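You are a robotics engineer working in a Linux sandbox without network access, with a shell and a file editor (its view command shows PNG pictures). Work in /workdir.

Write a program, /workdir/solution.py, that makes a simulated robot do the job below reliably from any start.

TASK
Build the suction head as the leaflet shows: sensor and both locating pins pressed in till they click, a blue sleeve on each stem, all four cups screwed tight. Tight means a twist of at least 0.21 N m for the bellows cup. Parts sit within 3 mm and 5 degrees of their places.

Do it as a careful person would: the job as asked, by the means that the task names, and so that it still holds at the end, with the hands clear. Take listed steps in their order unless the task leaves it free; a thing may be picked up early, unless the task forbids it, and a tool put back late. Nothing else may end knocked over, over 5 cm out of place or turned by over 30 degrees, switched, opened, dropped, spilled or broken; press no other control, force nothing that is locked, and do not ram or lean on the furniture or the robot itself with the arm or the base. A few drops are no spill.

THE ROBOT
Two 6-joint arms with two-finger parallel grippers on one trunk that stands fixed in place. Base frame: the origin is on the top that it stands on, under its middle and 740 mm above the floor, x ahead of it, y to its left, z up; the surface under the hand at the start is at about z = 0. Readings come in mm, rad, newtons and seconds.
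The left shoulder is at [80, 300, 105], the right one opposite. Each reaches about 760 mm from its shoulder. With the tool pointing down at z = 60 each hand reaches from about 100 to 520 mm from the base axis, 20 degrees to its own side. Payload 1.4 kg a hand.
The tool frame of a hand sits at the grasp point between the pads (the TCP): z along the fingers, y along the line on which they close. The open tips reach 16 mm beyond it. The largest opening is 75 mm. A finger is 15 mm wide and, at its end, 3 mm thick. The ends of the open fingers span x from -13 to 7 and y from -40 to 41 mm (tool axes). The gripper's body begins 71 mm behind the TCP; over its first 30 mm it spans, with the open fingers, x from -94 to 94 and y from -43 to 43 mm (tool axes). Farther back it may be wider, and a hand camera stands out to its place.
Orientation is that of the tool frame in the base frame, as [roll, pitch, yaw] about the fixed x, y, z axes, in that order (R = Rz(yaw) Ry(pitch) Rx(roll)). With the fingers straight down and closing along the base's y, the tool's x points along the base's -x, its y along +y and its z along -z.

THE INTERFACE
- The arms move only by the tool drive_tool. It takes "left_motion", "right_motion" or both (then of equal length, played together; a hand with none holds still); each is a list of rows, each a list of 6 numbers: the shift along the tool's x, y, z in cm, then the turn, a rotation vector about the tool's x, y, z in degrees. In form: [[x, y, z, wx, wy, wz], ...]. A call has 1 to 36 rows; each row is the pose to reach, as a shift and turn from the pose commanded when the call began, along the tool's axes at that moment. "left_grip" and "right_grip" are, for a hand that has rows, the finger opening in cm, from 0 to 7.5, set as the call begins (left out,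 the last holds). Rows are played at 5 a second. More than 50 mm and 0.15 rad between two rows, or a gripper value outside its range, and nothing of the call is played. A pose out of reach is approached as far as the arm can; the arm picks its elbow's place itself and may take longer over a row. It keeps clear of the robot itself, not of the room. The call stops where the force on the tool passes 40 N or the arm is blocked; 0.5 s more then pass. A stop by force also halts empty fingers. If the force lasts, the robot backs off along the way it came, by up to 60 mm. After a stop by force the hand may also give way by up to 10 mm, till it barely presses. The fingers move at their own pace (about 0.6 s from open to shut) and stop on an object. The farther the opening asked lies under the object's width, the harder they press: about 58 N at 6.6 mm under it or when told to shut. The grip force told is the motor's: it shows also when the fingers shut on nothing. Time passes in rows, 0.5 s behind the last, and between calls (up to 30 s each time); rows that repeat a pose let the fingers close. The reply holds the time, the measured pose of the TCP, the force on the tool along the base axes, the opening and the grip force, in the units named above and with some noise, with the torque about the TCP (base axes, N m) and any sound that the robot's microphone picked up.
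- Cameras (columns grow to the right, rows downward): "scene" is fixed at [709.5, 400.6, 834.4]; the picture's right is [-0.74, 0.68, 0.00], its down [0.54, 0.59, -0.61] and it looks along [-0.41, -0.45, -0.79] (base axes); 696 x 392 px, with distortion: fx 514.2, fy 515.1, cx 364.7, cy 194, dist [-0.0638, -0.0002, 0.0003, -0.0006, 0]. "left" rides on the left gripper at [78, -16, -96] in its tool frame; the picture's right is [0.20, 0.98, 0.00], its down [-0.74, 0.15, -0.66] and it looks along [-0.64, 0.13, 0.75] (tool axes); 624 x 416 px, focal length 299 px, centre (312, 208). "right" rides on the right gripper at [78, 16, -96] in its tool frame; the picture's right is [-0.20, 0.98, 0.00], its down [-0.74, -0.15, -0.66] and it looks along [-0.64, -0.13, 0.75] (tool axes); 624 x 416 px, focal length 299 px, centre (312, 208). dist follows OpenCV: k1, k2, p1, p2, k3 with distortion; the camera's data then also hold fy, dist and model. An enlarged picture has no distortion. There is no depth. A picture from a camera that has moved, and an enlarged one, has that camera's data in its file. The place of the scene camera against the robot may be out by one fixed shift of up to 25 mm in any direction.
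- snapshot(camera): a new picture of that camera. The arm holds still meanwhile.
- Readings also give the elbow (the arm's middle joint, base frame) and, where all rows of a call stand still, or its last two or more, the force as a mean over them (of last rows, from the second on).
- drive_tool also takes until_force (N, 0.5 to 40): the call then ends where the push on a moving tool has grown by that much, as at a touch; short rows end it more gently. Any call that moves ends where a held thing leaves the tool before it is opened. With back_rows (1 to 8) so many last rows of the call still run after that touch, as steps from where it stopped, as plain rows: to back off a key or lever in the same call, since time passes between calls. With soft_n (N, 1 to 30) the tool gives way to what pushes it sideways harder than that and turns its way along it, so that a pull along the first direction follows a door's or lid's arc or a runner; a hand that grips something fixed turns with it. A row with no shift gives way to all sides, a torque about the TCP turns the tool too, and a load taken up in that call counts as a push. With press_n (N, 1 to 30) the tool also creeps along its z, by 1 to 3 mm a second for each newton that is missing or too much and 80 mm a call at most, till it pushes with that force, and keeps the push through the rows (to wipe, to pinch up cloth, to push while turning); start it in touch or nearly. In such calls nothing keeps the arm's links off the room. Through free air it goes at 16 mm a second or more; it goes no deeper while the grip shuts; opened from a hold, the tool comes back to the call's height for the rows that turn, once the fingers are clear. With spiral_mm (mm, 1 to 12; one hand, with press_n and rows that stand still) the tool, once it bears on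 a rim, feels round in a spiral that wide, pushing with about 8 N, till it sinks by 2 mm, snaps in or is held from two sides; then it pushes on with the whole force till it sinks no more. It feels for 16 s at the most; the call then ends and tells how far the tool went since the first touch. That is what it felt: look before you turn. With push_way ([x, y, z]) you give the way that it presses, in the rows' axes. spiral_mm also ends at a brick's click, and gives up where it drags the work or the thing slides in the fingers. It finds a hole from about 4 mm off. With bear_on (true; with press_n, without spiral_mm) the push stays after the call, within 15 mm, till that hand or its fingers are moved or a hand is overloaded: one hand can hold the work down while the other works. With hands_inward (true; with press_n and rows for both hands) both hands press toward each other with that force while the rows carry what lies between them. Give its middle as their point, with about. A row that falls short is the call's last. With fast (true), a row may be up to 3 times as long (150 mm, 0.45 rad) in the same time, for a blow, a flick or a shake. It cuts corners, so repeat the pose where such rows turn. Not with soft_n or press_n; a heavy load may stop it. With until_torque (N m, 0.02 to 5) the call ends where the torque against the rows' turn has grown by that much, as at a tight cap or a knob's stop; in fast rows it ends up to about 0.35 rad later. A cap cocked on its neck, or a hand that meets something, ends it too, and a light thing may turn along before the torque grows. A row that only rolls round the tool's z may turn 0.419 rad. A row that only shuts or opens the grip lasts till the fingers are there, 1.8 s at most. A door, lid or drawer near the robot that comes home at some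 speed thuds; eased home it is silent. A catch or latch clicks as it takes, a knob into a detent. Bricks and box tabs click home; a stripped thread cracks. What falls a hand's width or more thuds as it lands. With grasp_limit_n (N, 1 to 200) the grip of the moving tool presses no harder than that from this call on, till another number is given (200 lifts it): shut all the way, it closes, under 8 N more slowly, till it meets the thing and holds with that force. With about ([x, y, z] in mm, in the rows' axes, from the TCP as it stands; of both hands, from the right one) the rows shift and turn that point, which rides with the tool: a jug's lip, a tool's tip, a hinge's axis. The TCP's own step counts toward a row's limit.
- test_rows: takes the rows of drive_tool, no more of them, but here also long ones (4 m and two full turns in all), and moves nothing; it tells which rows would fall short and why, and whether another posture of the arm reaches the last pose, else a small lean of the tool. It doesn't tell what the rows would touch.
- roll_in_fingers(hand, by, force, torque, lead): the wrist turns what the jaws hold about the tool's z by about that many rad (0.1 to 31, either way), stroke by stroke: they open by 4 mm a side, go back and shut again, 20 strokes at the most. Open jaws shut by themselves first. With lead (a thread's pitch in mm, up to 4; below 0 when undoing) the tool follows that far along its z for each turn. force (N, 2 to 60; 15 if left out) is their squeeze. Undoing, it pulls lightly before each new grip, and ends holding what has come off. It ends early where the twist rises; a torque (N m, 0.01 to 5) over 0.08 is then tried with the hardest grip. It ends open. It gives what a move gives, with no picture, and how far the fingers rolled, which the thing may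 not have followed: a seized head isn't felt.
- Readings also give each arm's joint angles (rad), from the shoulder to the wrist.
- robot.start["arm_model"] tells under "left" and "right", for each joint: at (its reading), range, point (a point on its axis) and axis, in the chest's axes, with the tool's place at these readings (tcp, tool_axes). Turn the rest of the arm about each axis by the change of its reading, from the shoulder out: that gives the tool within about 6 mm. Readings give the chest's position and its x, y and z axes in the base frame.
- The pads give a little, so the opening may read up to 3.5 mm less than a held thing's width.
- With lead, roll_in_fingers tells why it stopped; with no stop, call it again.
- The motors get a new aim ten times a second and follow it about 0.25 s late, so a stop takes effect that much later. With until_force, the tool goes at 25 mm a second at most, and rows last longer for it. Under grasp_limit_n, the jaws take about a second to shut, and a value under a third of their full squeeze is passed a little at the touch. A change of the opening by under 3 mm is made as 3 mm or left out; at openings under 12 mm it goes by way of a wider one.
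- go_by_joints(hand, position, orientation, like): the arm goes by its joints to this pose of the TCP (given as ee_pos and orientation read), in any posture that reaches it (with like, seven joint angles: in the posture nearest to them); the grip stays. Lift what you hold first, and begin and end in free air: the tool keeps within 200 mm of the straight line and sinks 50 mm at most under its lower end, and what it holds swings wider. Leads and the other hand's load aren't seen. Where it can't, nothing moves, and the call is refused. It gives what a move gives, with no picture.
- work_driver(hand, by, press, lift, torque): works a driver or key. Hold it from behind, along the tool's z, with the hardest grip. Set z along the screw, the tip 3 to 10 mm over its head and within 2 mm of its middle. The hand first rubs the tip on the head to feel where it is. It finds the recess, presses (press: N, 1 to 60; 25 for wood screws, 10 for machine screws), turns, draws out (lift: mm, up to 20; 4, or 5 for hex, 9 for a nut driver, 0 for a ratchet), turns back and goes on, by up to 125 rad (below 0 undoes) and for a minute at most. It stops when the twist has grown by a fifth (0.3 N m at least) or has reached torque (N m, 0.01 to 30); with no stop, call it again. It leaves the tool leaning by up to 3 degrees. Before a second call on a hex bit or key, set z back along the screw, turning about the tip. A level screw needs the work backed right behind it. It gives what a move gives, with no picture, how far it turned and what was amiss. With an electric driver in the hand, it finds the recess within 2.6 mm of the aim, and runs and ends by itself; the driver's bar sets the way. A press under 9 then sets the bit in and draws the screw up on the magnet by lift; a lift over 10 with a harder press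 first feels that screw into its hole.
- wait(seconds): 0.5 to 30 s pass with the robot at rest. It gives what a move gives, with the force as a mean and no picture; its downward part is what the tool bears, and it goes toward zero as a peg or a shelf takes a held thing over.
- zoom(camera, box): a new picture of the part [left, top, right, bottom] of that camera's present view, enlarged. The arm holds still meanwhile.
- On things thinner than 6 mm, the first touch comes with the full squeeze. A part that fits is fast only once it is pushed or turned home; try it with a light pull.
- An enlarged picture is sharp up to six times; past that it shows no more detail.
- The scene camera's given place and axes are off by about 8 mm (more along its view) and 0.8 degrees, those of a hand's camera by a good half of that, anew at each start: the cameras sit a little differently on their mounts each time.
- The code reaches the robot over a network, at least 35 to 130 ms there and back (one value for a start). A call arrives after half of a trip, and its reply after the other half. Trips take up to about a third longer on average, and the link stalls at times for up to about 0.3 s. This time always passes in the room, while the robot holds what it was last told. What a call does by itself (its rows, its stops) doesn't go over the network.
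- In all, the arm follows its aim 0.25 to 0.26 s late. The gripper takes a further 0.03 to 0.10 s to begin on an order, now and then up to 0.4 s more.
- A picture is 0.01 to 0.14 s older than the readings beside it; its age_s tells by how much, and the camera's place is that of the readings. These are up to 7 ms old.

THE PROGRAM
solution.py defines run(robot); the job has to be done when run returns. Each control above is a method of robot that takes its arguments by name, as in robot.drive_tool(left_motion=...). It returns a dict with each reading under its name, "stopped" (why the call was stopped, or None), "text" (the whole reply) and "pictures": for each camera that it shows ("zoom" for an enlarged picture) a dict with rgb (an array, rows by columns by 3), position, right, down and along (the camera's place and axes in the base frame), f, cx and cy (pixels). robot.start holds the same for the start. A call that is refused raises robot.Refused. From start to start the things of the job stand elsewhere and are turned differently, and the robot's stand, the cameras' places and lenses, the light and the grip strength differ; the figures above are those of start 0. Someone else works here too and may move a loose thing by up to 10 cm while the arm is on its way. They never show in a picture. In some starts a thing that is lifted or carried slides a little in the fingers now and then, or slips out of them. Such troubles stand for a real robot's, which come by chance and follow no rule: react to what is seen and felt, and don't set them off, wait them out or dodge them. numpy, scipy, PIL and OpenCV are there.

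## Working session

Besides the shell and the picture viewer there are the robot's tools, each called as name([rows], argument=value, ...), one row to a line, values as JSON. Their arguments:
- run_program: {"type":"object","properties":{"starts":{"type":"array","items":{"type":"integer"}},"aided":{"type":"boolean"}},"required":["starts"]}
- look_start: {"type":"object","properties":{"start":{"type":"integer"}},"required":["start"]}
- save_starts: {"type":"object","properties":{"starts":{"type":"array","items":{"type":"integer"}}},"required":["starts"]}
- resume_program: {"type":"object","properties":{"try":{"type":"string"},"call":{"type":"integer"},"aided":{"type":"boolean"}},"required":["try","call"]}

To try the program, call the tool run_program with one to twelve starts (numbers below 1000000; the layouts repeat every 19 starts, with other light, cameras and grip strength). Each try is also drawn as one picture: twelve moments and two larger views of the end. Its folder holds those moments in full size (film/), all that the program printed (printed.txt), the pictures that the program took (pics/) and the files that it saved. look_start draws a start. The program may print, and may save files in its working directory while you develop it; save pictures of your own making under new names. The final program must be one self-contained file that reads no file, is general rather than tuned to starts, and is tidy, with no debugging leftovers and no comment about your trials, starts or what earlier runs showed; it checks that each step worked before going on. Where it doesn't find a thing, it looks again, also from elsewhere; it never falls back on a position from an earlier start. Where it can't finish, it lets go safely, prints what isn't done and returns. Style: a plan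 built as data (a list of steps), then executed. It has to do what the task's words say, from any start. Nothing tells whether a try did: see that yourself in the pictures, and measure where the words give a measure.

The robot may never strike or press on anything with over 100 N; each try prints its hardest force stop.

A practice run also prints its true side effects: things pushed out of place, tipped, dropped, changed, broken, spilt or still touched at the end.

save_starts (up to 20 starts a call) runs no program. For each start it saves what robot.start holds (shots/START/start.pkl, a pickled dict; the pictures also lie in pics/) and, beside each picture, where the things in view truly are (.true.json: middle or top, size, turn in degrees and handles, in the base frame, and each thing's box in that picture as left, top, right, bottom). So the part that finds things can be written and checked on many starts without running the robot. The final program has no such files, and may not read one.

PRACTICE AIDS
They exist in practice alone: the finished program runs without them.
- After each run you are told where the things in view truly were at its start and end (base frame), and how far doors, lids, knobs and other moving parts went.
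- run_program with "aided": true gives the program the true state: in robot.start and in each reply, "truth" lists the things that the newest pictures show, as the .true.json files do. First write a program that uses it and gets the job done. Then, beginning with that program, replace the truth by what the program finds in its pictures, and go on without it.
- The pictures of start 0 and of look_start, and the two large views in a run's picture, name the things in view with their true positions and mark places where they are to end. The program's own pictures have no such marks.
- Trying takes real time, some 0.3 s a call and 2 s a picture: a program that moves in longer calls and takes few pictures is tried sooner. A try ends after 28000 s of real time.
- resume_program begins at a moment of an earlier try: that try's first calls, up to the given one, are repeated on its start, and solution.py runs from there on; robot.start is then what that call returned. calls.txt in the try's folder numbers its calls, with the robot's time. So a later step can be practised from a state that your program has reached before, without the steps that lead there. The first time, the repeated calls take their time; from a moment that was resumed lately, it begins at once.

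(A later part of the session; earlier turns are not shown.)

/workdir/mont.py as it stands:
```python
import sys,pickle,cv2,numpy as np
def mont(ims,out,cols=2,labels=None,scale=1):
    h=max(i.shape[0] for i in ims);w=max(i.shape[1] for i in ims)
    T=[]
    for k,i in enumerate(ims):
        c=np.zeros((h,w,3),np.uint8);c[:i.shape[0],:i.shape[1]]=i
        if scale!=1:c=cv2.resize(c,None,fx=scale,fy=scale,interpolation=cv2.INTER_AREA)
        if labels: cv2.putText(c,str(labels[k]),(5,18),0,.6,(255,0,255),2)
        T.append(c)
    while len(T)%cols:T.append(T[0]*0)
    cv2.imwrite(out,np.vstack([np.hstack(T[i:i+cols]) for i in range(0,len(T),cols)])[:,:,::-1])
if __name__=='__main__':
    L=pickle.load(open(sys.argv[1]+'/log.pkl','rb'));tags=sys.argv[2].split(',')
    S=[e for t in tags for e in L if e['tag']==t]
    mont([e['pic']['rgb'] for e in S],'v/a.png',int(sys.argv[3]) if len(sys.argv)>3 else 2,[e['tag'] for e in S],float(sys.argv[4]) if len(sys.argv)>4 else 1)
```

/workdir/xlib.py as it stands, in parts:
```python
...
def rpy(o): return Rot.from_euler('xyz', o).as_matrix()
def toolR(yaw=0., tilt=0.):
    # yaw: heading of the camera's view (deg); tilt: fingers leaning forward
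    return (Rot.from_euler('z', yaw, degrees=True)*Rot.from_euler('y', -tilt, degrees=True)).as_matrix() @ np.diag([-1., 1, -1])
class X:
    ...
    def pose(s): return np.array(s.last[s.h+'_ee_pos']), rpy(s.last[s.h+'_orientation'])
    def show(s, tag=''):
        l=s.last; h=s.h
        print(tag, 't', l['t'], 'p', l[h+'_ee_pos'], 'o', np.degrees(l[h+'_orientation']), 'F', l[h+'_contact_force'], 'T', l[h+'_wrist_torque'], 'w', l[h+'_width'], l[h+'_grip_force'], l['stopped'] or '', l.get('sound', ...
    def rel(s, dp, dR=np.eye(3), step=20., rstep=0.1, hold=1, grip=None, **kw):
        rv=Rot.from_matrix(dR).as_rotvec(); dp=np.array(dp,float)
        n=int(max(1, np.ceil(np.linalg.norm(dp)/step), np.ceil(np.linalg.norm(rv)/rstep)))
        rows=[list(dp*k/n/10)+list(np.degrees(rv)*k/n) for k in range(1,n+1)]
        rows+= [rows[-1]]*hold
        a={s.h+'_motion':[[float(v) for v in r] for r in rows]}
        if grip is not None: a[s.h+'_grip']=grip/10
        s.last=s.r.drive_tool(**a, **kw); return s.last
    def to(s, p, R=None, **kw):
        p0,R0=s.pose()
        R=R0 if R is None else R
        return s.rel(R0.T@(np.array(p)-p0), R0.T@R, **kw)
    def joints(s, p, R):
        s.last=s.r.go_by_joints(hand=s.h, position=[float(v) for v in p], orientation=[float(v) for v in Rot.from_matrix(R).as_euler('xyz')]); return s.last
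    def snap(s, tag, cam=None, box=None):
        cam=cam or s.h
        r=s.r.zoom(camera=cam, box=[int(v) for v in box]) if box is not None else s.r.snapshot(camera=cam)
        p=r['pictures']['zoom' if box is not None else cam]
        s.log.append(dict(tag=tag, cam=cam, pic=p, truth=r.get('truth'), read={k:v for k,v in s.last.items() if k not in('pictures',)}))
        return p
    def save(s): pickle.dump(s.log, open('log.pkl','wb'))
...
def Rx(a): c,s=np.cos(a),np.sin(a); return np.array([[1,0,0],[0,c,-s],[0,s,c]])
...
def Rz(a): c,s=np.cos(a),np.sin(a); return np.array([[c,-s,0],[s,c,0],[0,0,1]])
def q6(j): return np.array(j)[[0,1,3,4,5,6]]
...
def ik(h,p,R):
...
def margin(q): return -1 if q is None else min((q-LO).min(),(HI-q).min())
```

View /workdir/v/a.png

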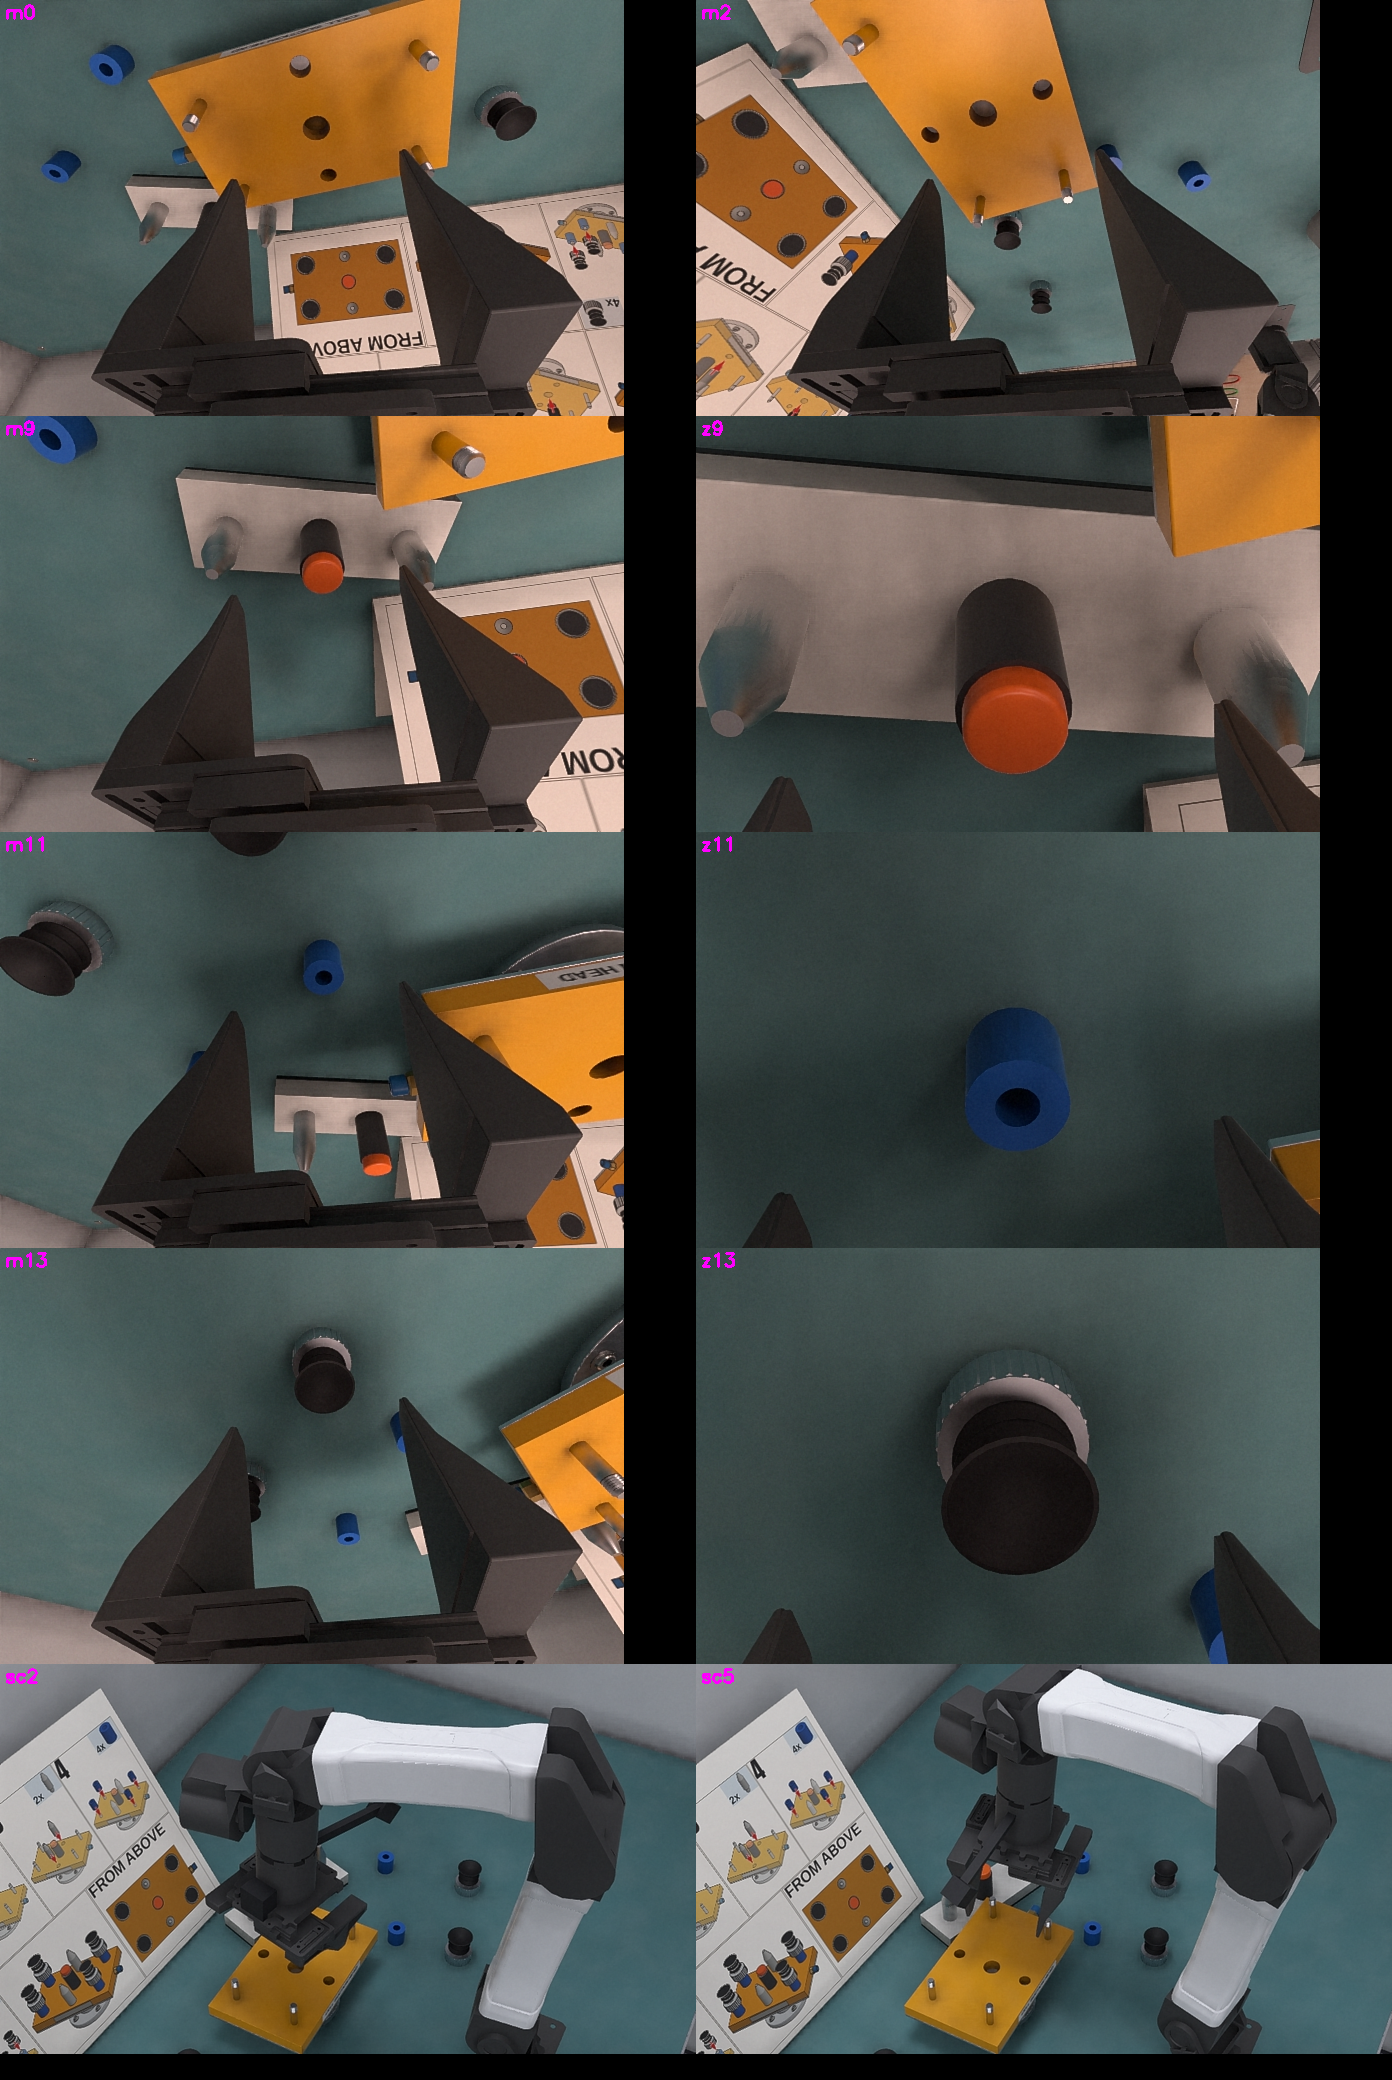

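```bash
cd /workdir; cat > vis0.py <<'E'
from xlib import *
from scipy.optimize import least_squares
class Cam:
    def __init__(s,p):
        s.rgb=p['rgb'];s.R=np.array([p['right'],p['down'],p['along']]).T
        u,_,v=np.linalg.svd(s.R);s.R=u@v
        s.p=np.array(p['position'],float);s.f=p['f'];s.c=np.array([p['cx'],p['cy']])
        s.img=cv2.GaussianBlur(s.rgb.astype(np.float32),(0,0),0.8)
    def proj(s,P,x=None):
        R,p=s.R,s.p
        if x is not None: R=Rot.from_rotvec(x[3:6]).as_matrix()@R;p=p+x[:3]
        Q=(np.asarray(P,float)-p)@R
        return Q[...,:2]/Q[...,2:]*s.f+s.c-0.5
    def back(s,uv,z):
        d=np.c_[(np.array(uv,float).reshape(-1,2)+.5-s.c)/s.f,np.ones(len(np.reshape(uv,(-1,2))))]@s.R.T
        return s.p+d*((z-s.p[2])/d[:,2:])
def search(cam,uv,n,r):
    t=np.arange(-r-1,r+1.01,.5)
    S=(uv[:,None]+t[None,:,None]*n[:,None]).astype(np.float32)
    I=cv2.remap(cam.img,S[...,0],S[...,1],cv2.INTER_LINEAR,borderMode=cv2.BORDER_REPLICATE)
    G=np.linalg.norm(I[:,2:]-I[:,:-2],axis=2);t=t[1:-1]
    W=np.sqrt(G)*np.exp(-.5*(t/(r*.8))**2)
    pk=np.zeros_like(G,bool);pk[:,1:-1]=(G[:,1:-1]>=G[:,2:])&(G[:,1:-1]>G[:,:-2])&(G[:,1:-1]>6)
    k=np.clip(np.argmax(W*pk,1),1,len(t)-2);i=np.arange(len(k))
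    a,b,c=G[i,k-1],G[i,k],G[i,k+1]
    off=t[k]+.5*.5*(a-c)/np.minimum(a-2*b+c,-1e-6)
    h,w=cam.img.shape[:2]
    ok=pk[i,k]&(uv[:,0]>2)&(uv[:,0]<w-3)&(uv[:,1]>2)&(uv[:,1]<h-3)
    return off,ok
def draw(cam,uv,sc=2):
    im=cv2.resize(cam.rgb,None,fx=sc,fy=sc,interpolation=cv2.INTER_CUBIC)
    for u in (uv+.5)*sc-.5:
        if np.isfinite(u).all() and abs(u).max()<5000: cv2.circle(im,(int(u[0]*16),int(u[1]*16)),12,(0,255,0),-1,cv2.LINE_AA,4)
    return im
E
cat > p1.py <<'E'
from vis0 import *
from mont import mont
L={e['tag']:e for e in pickle.load(open('runs/004_start1/log.pkl','rb'))}
mont([L[f'm{i}']['pic']['rgb'] for i in (1,3,4,5,6,7)],'v/a.png',2,[1,3,4,5,6,7])
z=pickle.load(open('shots/7/start.pkl','rb'))
import json
p=json.load(open('runs/002_start7/pics/005_zoom.json'));p['rgb']=cv2.imread('runs/002_start7/z_plate.png')[:,:,::-1].copy()
c=Cam(p)
for zz in (60,70,80):
    C=c.back([(152,130),(310,18),(537,220),(376,348)],zz);m=C.mean(0);e=C[2]-C[1]+C[3]-C[0];e/=np.linalg.norm(e);B=np.array([e,np.cross([0,0,1],e)])
    print(zz,np.linalg.norm(C-np.roll(C,1,0),axis=1),((c.back([(340,173),(398,131),(281,217)],zz)-m)@B.T).tolist())
    print((c.back([(206,101),(307,31),(479,184),(377,262)],zz+30)-m)@B.T)
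E
python3 p1.py
```

```text
60 [178.9  114.03 179.89 113.68] [[-0.8920337618627613, -0.12288006501552584], [-0.18505436865366584, 41.27104679694095], [-0.9937377820127867, -41.52011845222911]]
[[-67.03 -35.4 ]
 [-66.37  34.76]
 [ 66.42  35.03]
 [ 65.72 -35.  ]]
70 [176.79 112.68 177.76 112.33] [[-0.881493365291035, -0.1214280968598162], [-0.18286774016895255, 40.78338229502741], [-0.9819956364141322, -41.02951088455537]]
[[-66.03 -35.13]
 [-65.38  34.17]
 [ 65.79  34.44]
 [ 65.1  -34.73]]
80 [174.67 111.33 175.64 110.99] [[-0.8709529687193494, -0.1199761287042268], [-0.1806811116844307, 40.29571779311391], [-0.9702534908155671, -40.53890331688163]]
[[-65.03 -34.86]
 [-64.38  33.58]
 [ 65.15  33.85]
 [ 64.48 -34.46]]
```

View /workdir/v/a.png

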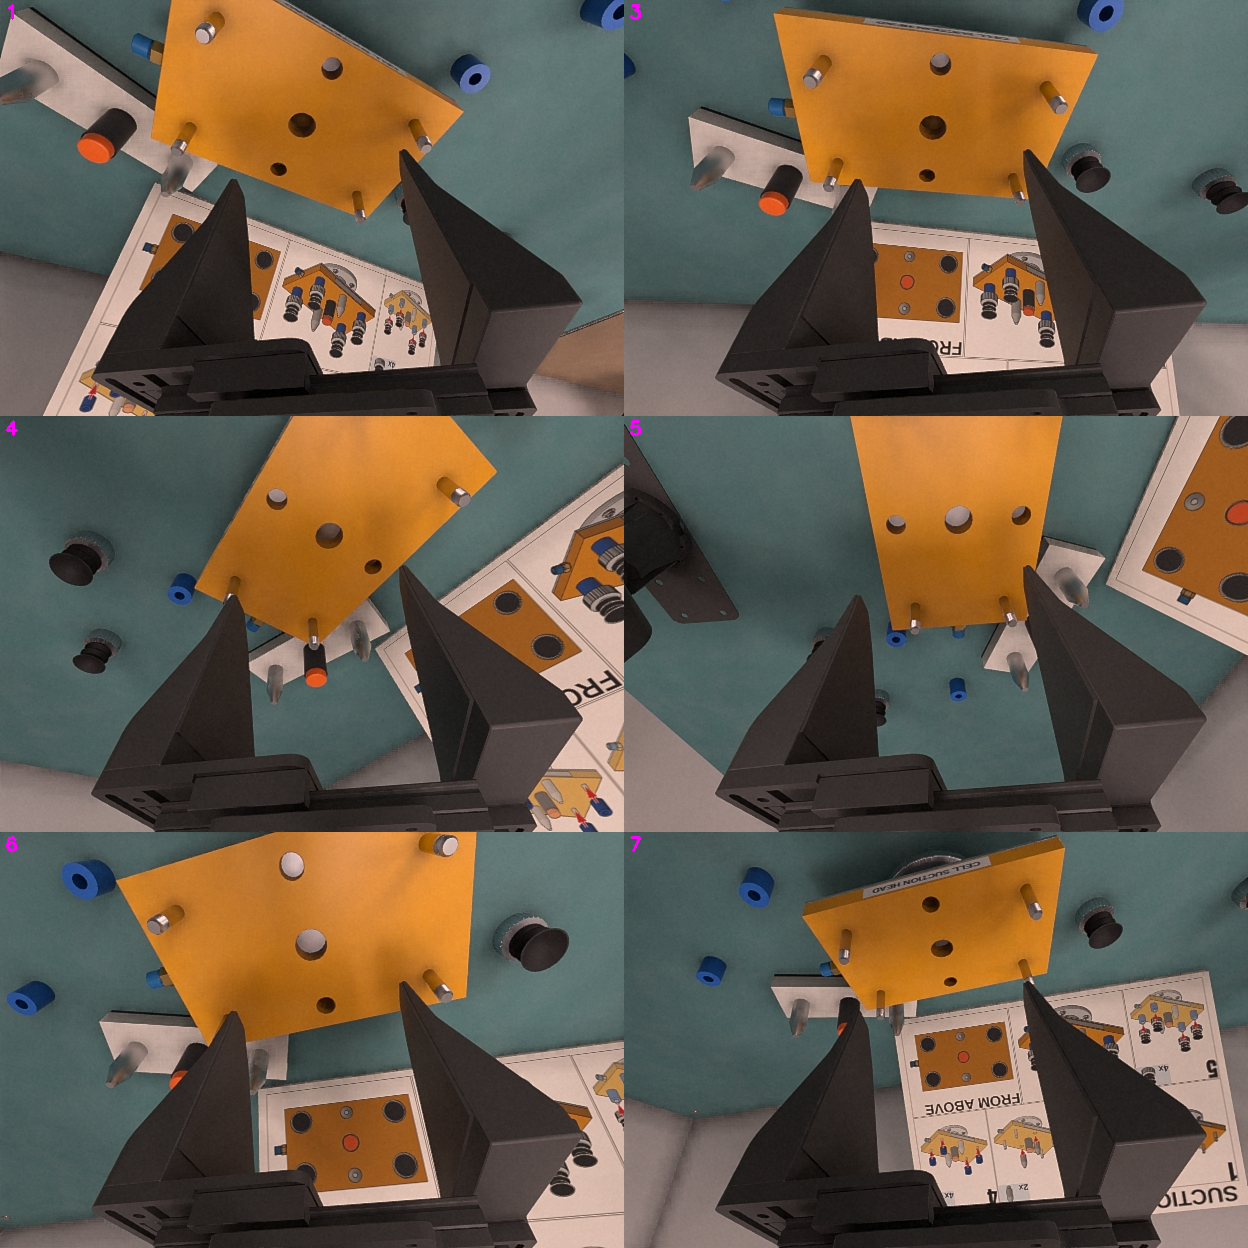

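```bash
cd /workdir; cat > p2.py <<'E'
from vis0 import *
from mont import mont
L={e['tag']:e for e in pickle.load(open('runs/004_start1/log.pkl','rb'))}
cams={i:Cam(L[f'm{i}']['pic']) for i in range(8)}
# dims: hx,hy,hole y,sx,sy,sh ; pose x,y,z,yaw
def pts(d):
    hx,hy,py,sx,sy,sh=d
    return dict(cnl=(hx,-hy,0),cnr=(-hx,-hy,0),cfl=(hx,hy,0),cfr=(-hx,hy,0),hn=(0,-py,0),hc=(0,0,0),hf=(0,py,0),snl=(sx,-sy,sh),snr=(-sx,-sy,sh),sfl=(sx,sy,sh),sfr=(-sx,sy,sh))
O={3:((624,0),dict(cnl=(776,13),cnr=(1097,56),cfl=(810,183),hn=(940,63),hc=(932,127),hf=(927,175),snl=(813,78),snr=(1060,104),sfl=(829,184),sfr=(1022,195))),
1:((0,0),dict(hn=(332,68),hc=(302,125),hf=(278,169),cfl=(152,137),cnr=(463,112),cfr=(355,215),snl=(205,34),sfl=(178,149),snr=(426,145),sfr=(362,216))),
6:((0,832),dict(hn=(292,866),hc=(311,944),hf=(326,1005),cnl=(117,881),cfr=(467,997),snl=(158,925),snr=(447,846),sfr=(445,994))),
7:((624,832),dict(hn=(931,904),hc=(942,948),hf=(950,981),cnl=(807,917),cnr=(1064,848),cfr=(1047,973),snl=(845,957),snr=(1037,913))),
4:((0,416),dict(hn=(277,499),hc=(329,535),hf=(373,566),cnl=(196,586),cfr=(497,472),sfr=(463,499),sfl=(314,644))),
5:((624,416),dict(hn=(896,524),hc=(958,519),hf=(1021,515),cnl=(892,631),snl=(915,629),sfl=(1012,622))),
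0:((0,0),dict(hn=(300,66),hc=(316,127),hf=(328,175),cnl=(149,80),cfr=(447,166),snl=(190,124),snr=(432,64))),
2:((696,0),dict(hn=(1042,89),hc=(983,113),hf=(930,134),cnr=(1100,187),snr=(1067,199),sfr=(978,220),sfl=(852,47)))}
def W(P,g): return np.array(P)@Rz(g[3]).T+g[:3]
def res(v):
    d,g,X=v[:6],v[6:10],v[10:].reshape(-1,6);r=[]
    for i,(o,ob) in O.items():
        for k,u in ob.items(): r+=list(cams[i].proj(W(pts(d)[k],g),X[i])-(np.array(u)-o))
    return np.r_[r,(X/[5,5,5,.05,.05,.05]).ravel()]
v=np.r_[88,56,40,65,35,30,306,-292,70,-np.pi/2,np.zeros(48)]
s=least_squares(res,v,loss='soft_l1');v=s.x;print(v[:10],np.std(s.fun));X=v[10:].reshape(-1,6);print(np.c_[X[:,:3],np.degrees(X[:,3:])])
pickle.dump(v,open('v/p2.pkl','wb'))
E
python3 p2.py
```

```text
[  92.45   57.87   42.38   68.87   36.     28.01  323.9  -287.98   54.69   -1.54] 1.0511448746722456
[[-0.56  0.62 -1.28  0.86 -2.63  0.29]
 [ 0.85 -2.25 -2.94  2.1  -2.61 -0.01]
 [-5.64  1.81 -3.3   1.64 -4.4  -0.75]
 [ 4.71 -1.81  0.47  1.82 -1.26  0.33]
 [-0.67  1.57  1.95  0.6  -2.42  0.38]
 [-0.9  -1.63  5.08  1.71 -2.78  0.31]
 [ 2.22  1.32 -2.56  0.8  -2.43 -0.29]
 [-0.46  0.2   3.66  1.13 -1.91  0.18]]
```

```bash
cd /workdir; python3 -c "
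import cv2;im=cv2.imread('runs/004_start1/film.png');print(im.shape);h=im.shape[0];cv2.imwrite('v/a.png',im[int(h*.55):])"; head -5 runs/004_start1/calls.txt | cut -c1-300
```

```text
(1000, 1280, 3)
1 1.2 s drive_tool
2 3.9 s drive_tool
3 5.9 s drive_tool
4 7.2 s drive_tool
5 7.3 s snapshot
```

View /workdir/v/a.png

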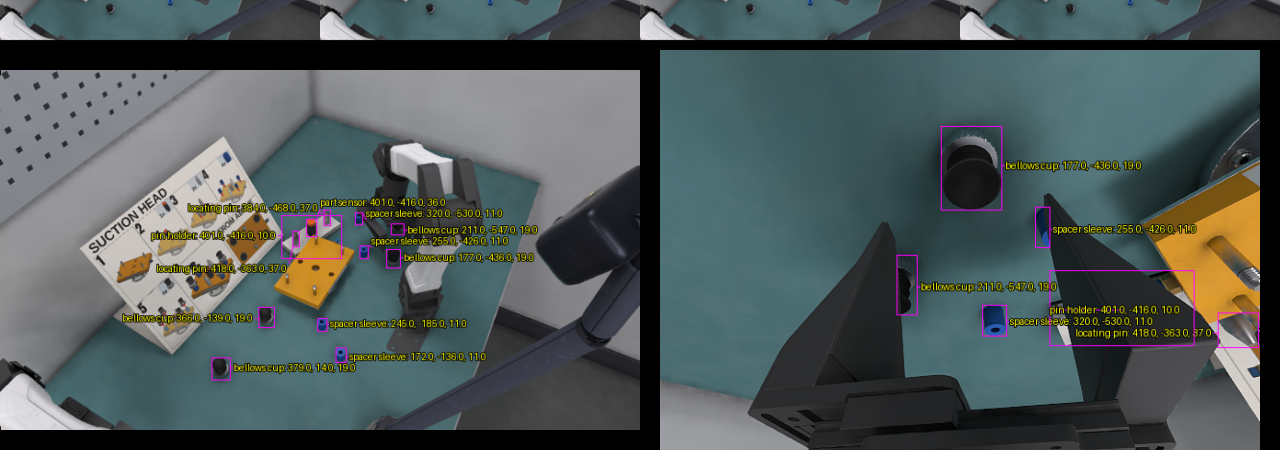

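```bash
cd /workdir; cat >> p2.py <<'E'
S1,S2,S3,S4=(245,-185,22),(172,-136,22),(320,-530,22),(255,-426,22);C1,C2,C3,C4=(366,-139,37),(379,14,37),(177,-436,37),(211,-547,37);P1,P2,SE=(418,-363,66),(384,-468,66),(401,-416,64)
K={3:[(S1,1105,13),(SE,773,204),(C1,1092,177),(C2,1227,198),(P2,694,187)],1:[(S1,475,78),(SE,95,150),(P1,167,193)],6:[(S4,84,881),(S3,21,1002),(C1,545,948),(P2,109,1085)],
7:[(S4,754,895),(S3,708,977),(C1,1104,935),(P2,794,1034)],4:[(S4,180,595),(SE,316,679),(C3,72,570),(C4,90,661),(P2,276,701),(P1,367,659)],5:[(S4,896,639),(S3,958,695),(P2,1025,689),(P1,1086,604)],0:[(S4,106,69),(S3,55,173),(C1,515,122)],2:[(S2,1198,181),(C1,1007,236),(C2,1043,306)]}
def res2(v):
    X=v[10:].reshape(-1,6);r=list(res(v)[:-48])
    for i,l in K.items():
        for P,a,b in l: r+=list(cams[i].proj(P,X[i])-(np.array([a,b])-O[i][0]))
    return np.array(r)
s=least_squares(res2,v,loss='soft_l1');v=s.x;print(v[:10],np.std(s.fun));X=v[10:].reshape(-1,6);print(np.c_[X[:,:3],np.degrees(X[:,3:])])
pickle.dump(v,open('v/p2.pkl','wb'))
E
python3 p2.py | tail -9
```

```text
[  91.6    57.47   42.06   68.34   35.82   27.54  318.3  -290.72   58.76   -1.57] 1.1873617077165857
[[-4.35 -2.15  1.86  1.76 -2.44 -1.52]
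 [-6.14 -1.61 -0.76  2.03 -2.87 -1.79]
 [-8.27 -1.93 -0.73  2.46 -3.16 -1.92]
 [-4.53 -3.84  1.17  2.41 -2.51 -1.21]
 [-4.1  -0.57  4.03  0.98 -2.57 -1.58]
 [-2.88 -2.83  6.33  1.19 -2.49 -1.55]
 [-1.8  -2.19  0.18  1.47 -2.18 -1.95]
 [-5.78 -2.4   3.72  2.05 -2.52 -0.86]]
```

```bash
cd /workdir
cat > e2.py <<'E'
def run(robot):
    x=X(robot,'right'); x.show('start')
    sc=robot.start['pictures']['scene']
    def box(P,half):
        d=np.array(P)-sc['position'];u=sc['f']*d@sc['right']/(d@sc['along'])+sc['cx'];v=sc['f']*d@sc['down']/(d@sc['along'])+sc['cy']
        return [u-half*1.77,v-half,u+half*1.77,v+half]
    P=np.array([300,-560,120.])
    x.to([250,-600,130],toolR(-30))
    for i,(yw,tl,rl) in enumerate([(-90,0,0),(-110,0,-25),(-45,0,0),(-20,30,0),(30,0,0),(70,0,0)]):
        R=toolR(yw,tl)@Rx(np.radians(rl));print(margin(ik('right',P,R)))
        if margin(ik('right',P,R))<0: continue
        x.to(P,R,rstep=.12);x.to(P,R);x.snap(f'g{i}','scene',box(P+R@[0,0,-70],62))
    x.to(P,toolR(-20))
    for g in(75,40,21,0):
        x.rel([0,0,0],grip=g,hold=4);x.show();x.snap(f'f{g}');x.snap(f'fz{g}',box=[200,110,440,270])
    # friction: commanded pose tracked from an absolute command
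    rng=np.random.default_rng(0);data=[]
    C=np.array([300,-520,100.]);R=toolR(-20)
    x.joints(C,R);x.show('abs');data.append((C.copy(),R.copy(),x.last['right_joint angles'],x.last['right_ee_pos'],x.last['right_orientation'],x.last['right_contact_force']))
    for k in range(70):
        sz=[.5,1,2,4,10][k%5]
        d=rng.normal(size=3)*sz;dR=Rot.from_rotvec(rng.normal(size=3)*sz*.002).as_matrix()
        if k%10==9: d=R.T@(np.array([300,-520,100.])-C)
        x.rel(d,dR,hold=1+2*(k%2));C=C+R@d;R=R@dR
        data.append((C.copy(),R.copy(),x.last['right_joint angles'],x.last['right_ee_pos'],x.last['right_orientation'],x.last['right_contact_force']))
    pickle.dump(data,open('fr.pkl','wb'));x.save()
E
cat xlib.py e2.py > solution.py
```

```text
(no output)
```

run_program(starts=[9])

```text
start 9: the program ran to its end; ended at 115 s after 103 calls; force stops 0; side effects: none; picture: runs/005_start9/film.png
truly, at the start (base frame, mm): spacer sleeve middle [226.0, -154.0, 11.0], turned -63.0 degrees; spacer sleeve middle [322.0, -45.0, 11.0], turned -62.0 degrees; spacer sleeve middle [443.0, -289.0, 11.0], turned -78.0 degrees; spacer sleeve middle [417.0, -380.0, 11.0], turned -83.0 degrees; bellows cup middle [247.0, -29.0, 19.0], turned -117.0 degrees; bellows cup middle [128.0, 9.0, 19.0], turned -170.0 degrees; bellows cup middle [553.0, -417.0, 19.0], turned -129.0 degrees; locating pin middle [509.0, -256.0, 37.0], turned -140.0 degrees; locating pin middle [580.0, -340.0, 37.0], turned -140.0 degrees; part sensor middle [544.0, -298.0, 36.0], turned -140.0 degrees; leaflet middle [586.0, -51.0, 133.0], turned -41.0 degrees
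truly, at the end (base frame, mm): spacer sleeve middle [226.0, -154.0, 11.0], turned -63.0 degrees; spacer sleeve middle [322.0, -45.0, 11.0], turned -62.0 degrees; spacer sleeve middle [443.0, -289.0, 11.0], turned -78.0 degrees; spacer sleeve middle [417.0, -380.0, 11.0], turned -83.0 degrees; bellows cup middle [247.0, -29.0, 19.0], turned -117.0 degrees; bellows cup middle [128.0, 9.0, 19.0], turned -170.0 degrees; bellows cup middle [456.0, -435.0, 19.0], turned -163.0 degrees; bellows cup middle [553.0, -417.0, 19.0], turned -129.0 degrees; locating pin middle [509.0, -256.0, 37.0], turned -140.0 degrees; part sensor middle [544.0, -298.0, 36.0], turned -140.0 degrees; pin holder middle [544.0, -298.0, 10.0], turned -50.0 degrees; leaflet middle [586.0, -51.0, 133.0], turned -41.0 degrees
start t 0.0 p [188.0, -628.6, 118.1] o [-179.39   -0.34  179.68] F [-0.2, -0.5, 0.2] T [0.0, -0.01, -0.01] w 75.0 0.0  
0.13389354868266112
0.6567387900576536
0.11136317251641126
0.7299941669138876
0.17134546744120271
0.1285524116195642
 t 27.2 p [297.8, -559.7, 123.3] o [-179.79    0.74  160.77] F [-0.2, 1.9, 0.7] T [-0.01, 0.0, 0.03] w 75.0 0.1  
 t 29.0 p [298.1, -559.7, 123.3] o [-179.79    0.8   160.77] F [-0.1, 0.9, 0.6] T [0.02, 0.04, 0.03] w 40.0 0.1  
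 t 30.9 p [298.2, -559.7, 123.3] o [-179.79    0.8   160.71] F [0.1, 0.1, 0.5] T [0.04, -0.01, 0.02] w 21.1 0.0  
 t 32.7 p [298.2, -559.6, 123.2] o [-179.79    0.8   160.6 ] F [1.0, -0.2, 1.1] T [-0.02, 0.02, 0.02] w 0.0 41.2  
abs t 33.7 p [300.2, -520.9, 99.0] o [179.79  -0.17 160.43] F [2.2, -1.9, 0.7] T [0.03, -0.01, 0.02] w 0.0 41.6
```

```bash
cd /workdir; cat > g1.py <<'E'
from vis0 import *
from mont import mont
L=pickle.load(open('runs/005_start9/log.pkl','rb'));ims=[]
for e in L:
    if e['tag'][0]!='g':continue
    c=Cam(e['pic']);p=np.array(e['read']['right_ee_pos']);R=rpy(e['read']['right_orientation']);im=(255*(c.rgb/255.)**.55).astype(np.uint8)
    for Q,col in(([0,0,0],(255,0,0)),([78,16,-96],(0,255,0)),([-44,0,-71],(255,255,0)),([-44,0,-166],(255,255,0)),([0,37.5,16],(255,0,255)),([0,-37.5,16],(255,0,255))):
        cv2.circle(im,tuple(int(v) for v in c.proj(p+R@Q)),3,col,-1)
    ims.append(im[:,100:600])
mont(ims,'v/a.png',3)
mont([(255*(e['pic']['rgb']/255.)**.6).astype(np.uint8) for e in L if e['tag'] in('f75','fz75','f21','fz21')],'v/b.png',2)
d=pickle.load(open('runs/005_start9/fr.pkl','rb'))
qc=np.array([ik('right',a[0],a[1]) for a in d]);qm=np.array([q6(a[2]) for a in d]);qp=np.array([ik('right',a[3],rpy(a[4])) for a in d])
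np.set_printoptions(precision=1,linewidth=200)
for i in range(1,32): print(f'{i:2}',*[f'{v:6.1f}' for v in (qc[i]-qc[i-1])*1000],'|',*[f'{v:5.1f}' for v in(qp[i]-qp[i-1])*1000],'|',*[f'{v:5.1f}' for v in(qc[i]-qp[i])*1000])
print((qc-qp).min(0)*1000,(qc-qp).max(0)*1000,(qm-qp).std(0)*1000)
E
python3 g1.py
```

```text
 1   -0.3   -0.6    2.0   -1.9   -0.1    0.1 |  -0.7  -0.7   5.4  -2.0  -1.2  -0.7 |   2.1  -6.4   1.2  -1.9   3.4  10.0
 2   -0.1   -6.6    6.0    0.2   -2.8    0.0 |   1.1  -2.7   3.6   1.2  -0.3   3.1 |   1.0 -10.3   3.6  -2.9   0.9   6.9
 3    1.7   16.6  -33.2   15.5   -3.5    0.5 |   3.1   0.4 -20.0   7.5   0.9   3.1 |  -0.4   5.8  -9.6   5.0  -3.5   4.2
 4   12.8  -20.1   24.6  -13.2    8.6   15.6 |  12.1  -0.3   5.5  -1.4   1.4  19.1 |   0.2 -13.9   9.6  -6.7   3.7   0.7
 5  -15.8  -38.4   21.1   14.9  -20.6  -11.3 |  -9.9 -43.2  24.9   4.3 -11.3  -5.9 |  -5.6  -9.1   5.8   3.9  -5.6  -4.7
 6    0.4    2.1   -3.0    1.0    0.6    0.8 |  -0.2   0.3   0.0  -0.3  -0.0  -0.2 |  -5.0  -7.3   2.7   5.2  -5.0  -3.7
 7    0.9   -0.3    3.1   -6.2    2.0    4.0 |   0.0   0.0   0.0   0.0   0.0   0.0 |  -4.1  -7.7   5.8  -1.0  -3.0   0.2
 8    1.1   -5.9   11.0    0.8    0.7    8.9 |   0.9  -3.2  13.1  -1.5  -0.1   7.9 |  -3.9 -10.4   3.7   1.3  -2.1   1.2
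 9    2.7  -30.0   45.3  -12.2   -9.1    7.9 |  -0.6 -29.9  43.2  -5.2  -5.6   2.3 |  -0.6 -10.6   5.7  -5.8  -5.6   6.8
10  -13.2   50.9  -39.0  -38.6    5.1  -25.9 | -10.4  33.0 -25.5 -36.9   0.1 -15.3 |  -3.4   7.3  -7.7  -7.4  -0.6  -3.8
11   -1.4    2.3    0.3   -2.2   -0.4   -1.7 |  -0.7   1.1  -0.5  -8.2   0.5  -0.6 |  -4.1   8.5  -6.9  -1.4  -1.4  -4.9
12   -0.1   -5.8   10.5   -3.1   -4.1    1.3 |  -2.9   1.3  -0.4   1.1  -2.5  -0.9 |  -1.3   1.4   4.1  -5.6  -3.0  -2.8
13   -8.1   -4.7   20.8  -16.5   -6.1   -4.3 |  -5.2  -2.3  22.2 -17.4  -6.7  -4.3 |  -4.2  -0.9   2.6  -4.8  -2.4  -2.8
14   19.3  -12.7   19.0   -8.0   -5.1   10.6 |  12.7  -4.8  23.0 -10.4  -1.3   4.6 |   2.5  -8.8  -1.4  -2.4  -6.3   3.2
15   33.9   22.2  -11.2  -34.0   21.7   68.1 |  32.8   1.8  -1.5 -32.8   7.0  62.2 |   3.6  11.6 -11.1  -3.6   8.3   9.2
16    1.8    0.0   -0.9    1.3   -0.5    2.8 |   2.8  -0.1  -0.2   0.3   0.2   2.8 |   2.6  11.7 -11.8  -2.6   7.6   9.2
17   -3.1    1.0   -6.5    7.3   -2.6   -1.1 |  -0.2   2.2  -5.0   1.3   1.8   1.9 |  -0.4  10.5 -13.3   3.4   3.3   6.3
18   -8.3    3.3    2.1   -6.6   -6.2   -5.8 |  -5.0   3.2  -0.2  -1.5  -1.7  -1.0 |  -3.6  10.6 -11.0  -1.7  -1.2   1.5
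19   10.6   30.2  -52.7   21.5    1.3   12.2 |   5.6  30.3 -53.0  12.3  -0.4   6.8 |   1.3  10.5 -10.7   7.5   0.5   6.9
20  -45.2  -42.4   26.8   28.5   16.3  -22.0 | -40.8 -13.4   4.0  33.2  11.5 -11.1 |  -3.1 -18.6  12.1   2.8   5.2  -3.9
21    0.3   -1.7    2.5   -0.5   -1.4   -0.5 |   0.2  -6.1   6.7  -2.6  -0.5   0.2 |  -3.0 -14.3   7.9   4.9   4.4  -4.7
22    0.5    3.5   -7.5    2.5   -2.5    1.1 |   0.9   0.5  -0.8   2.2   0.6   0.9 |  -3.4 -11.2   1.2   5.2   1.3  -4.5
23    8.5   -1.3    2.6    2.9    5.9   13.1 |   3.5  -2.1   0.8   1.3   0.0   0.5 |   1.6 -10.5   3.0   6.9   7.2   8.1
24   21.3   33.6  -41.0    9.4    4.9   24.3 |  20.7   8.8 -27.0   9.5   6.1  25.7 |   2.2  14.4 -11.1   6.9   6.0   6.7
25  -16.9  -26.1  -41.7   52.8   -6.8    4.8 | -14.6  -2.5 -45.5  57.9  -2.3   6.3 |  -0.1  -9.3  -7.3   1.8   1.5   5.2
26    0.1    0.5   -2.4    2.0   -0.5   -1.3 |  -0.2   0.3  -0.8   0.5  -0.0  -0.2 |   0.3  -9.0  -9.0   3.3   1.0   4.0
27   -2.4    0.9   -5.8    7.0   -4.5   -3.1 |  -0.6   0.2  -1.9   1.7  -0.0  -0.6 |  -1.5  -8.4 -12.9   8.7  -3.5   1.6
28    0.2    5.1    7.3  -12.0   -0.1   -5.7 |  -0.3  -0.9  -4.1   0.9  -0.1  -1.3 |  -1.0  -2.3  -1.5  -4.2  -3.5  -2.9
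29    6.1  -21.6   48.2  -19.6    2.5    9.0 |   3.4  -8.4  38.7 -16.0   0.6   0.2 |   1.7 -15.5   8.0  -7.9  -1.6   5.8
30  -17.0  -33.0   86.3  -96.0    9.0  -21.6 | -13.9 -41.2  92.1 -101.6   3.6 -11.2 |  -1.4  -7.3   2.3  -2.3   3.8  -4.6
31   -1.6    0.8    0.1   -1.2   -0.4   -1.0 |  -0.2  -0.3   0.4  -0.1  -0.0  -0.2 |  -2.8  -6.2   2.0  -3.4   3.3  -5.5
[-10.7 -18.6 -18.8 -11.6 -14.9 -13.1] [ 4.5 17.8 15.3 17.8  8.3 10. ] [0.7 0.9 1.3 1.  0.9 0.8]
```

View /workdir/v/a.png

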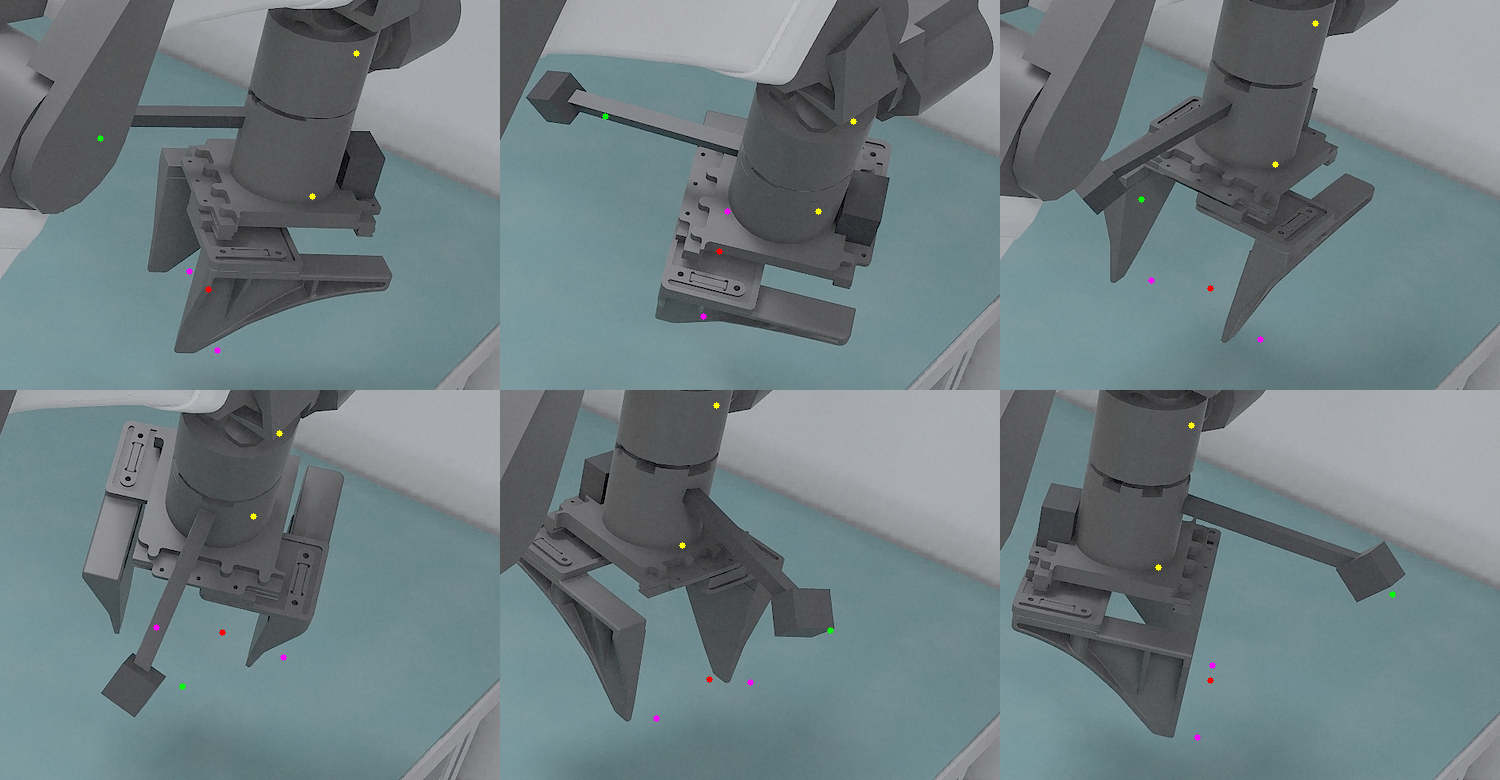

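View /workdir/v/b.png

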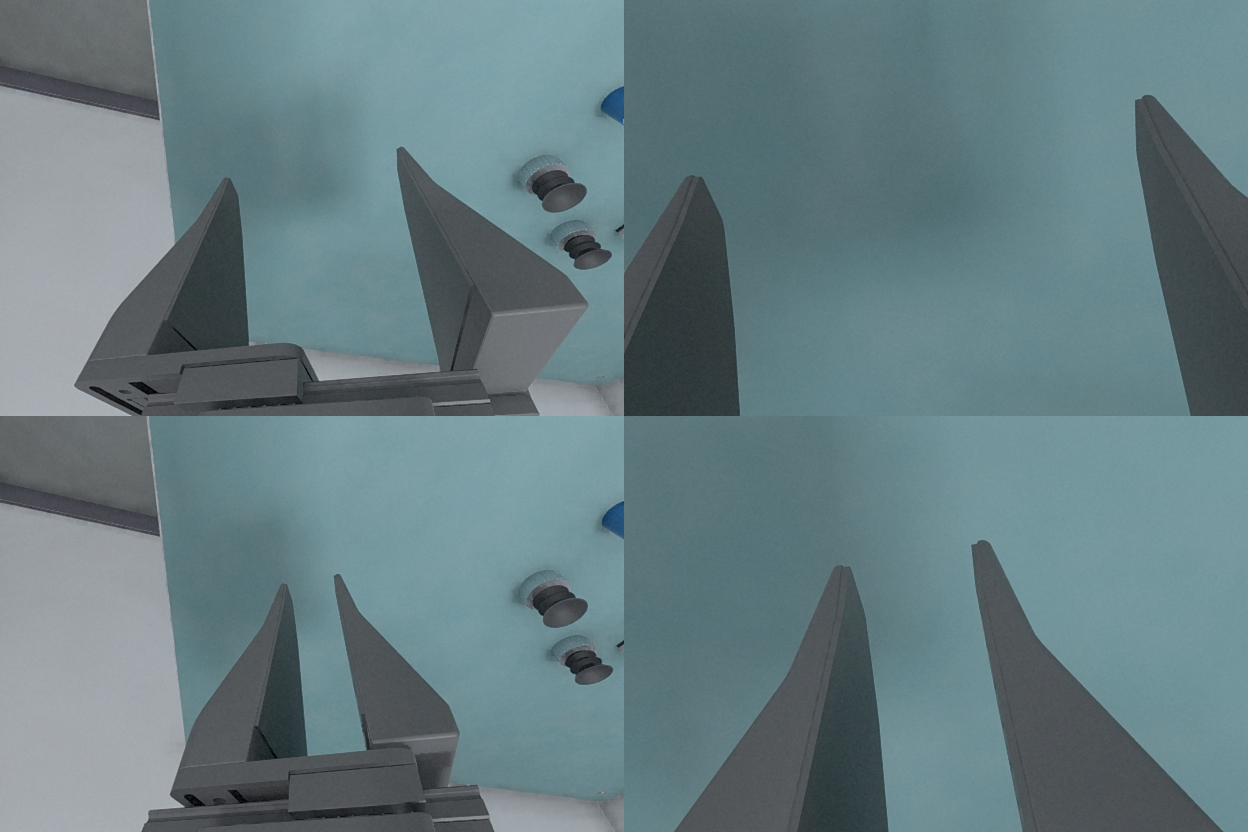

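```bash
cd /workdir
cat > e3.py <<'E'
def run(robot):
    x=X(robot,'right'); x.show('start')
    E=Rot.from_rotvec(np.radians([1.8,-2.5,-1.6])).as_matrix()
    def go(p,yw=0,n=2,**k):
        for i in range(n): x.to(np.array(p)-[0,-1,4],E.T@toolR(yw),**k)
    def tail(): print('   ',[l for l in x.last['text'].split('\n') if not l.startswith(('left_','right_','chest','t:','right joints'))])
    p,R=x.pose();x.to(p+[0,0,35]);go([340,-416,140],n=1)
    B=[230,80,410,200]
    for name,src,zg,dst,zb in(('sen',(401,-416),52,(318.3,-290.7),59+44),('pin',(384,-468),48,(318.3+42,-290.7),59+40),('slv',(255,-426),21,(318.3+36,-290.7-68),59+28+21),('cup',(177,-436),19,(318.3+36,-290.7-68),59+28+19)):
        go([*src,135],n=1,grip=55);go([*src,zg+30]);x.snap(name+'0');go([*src,zg]);x.snap(name+'1',box=B)
        x.rel([0,0,0],grip=0,hold=5);x.show(name+' grip');x.snap(name+'2',box=B)
        p,R=x.pose();x.to(p+[0,0,30],step=8);x.show('lift');tail();x.snap(name+'3',box=B)
        go([*src,140],n=1);go([*dst,145],n=1);go([*dst,zb+10]);x.snap(name+'4');x.snap(name+'5',box=B);x.show('hover')
        x.rel([0,0,25],step=4,until_force=6);x.show('touch');tail();x.snap(name+'6',box=B)
        x.rel([0,0,0],hold=8,press_n=20 if name in('sen','pin') else 8,spiral_mm=5);x.show('spiral');tail();x.snap(name+'7',box=B)
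        if name=='cup':
            for k in range(2):
                x.last=robot.roll_in_fingers(hand='right',by=20,force=15,torque=0.28,lead=1.25);x.show('roll');tail()
        x.rel([0,0,0],grip=45,hold=3);x.snap(name+'8',box=B)
        go([*dst,140],n=1);x.snap(name+'9')
    x.save()
E
cat xlib.py e3.py > solution.py
```

```text
(no output)
```

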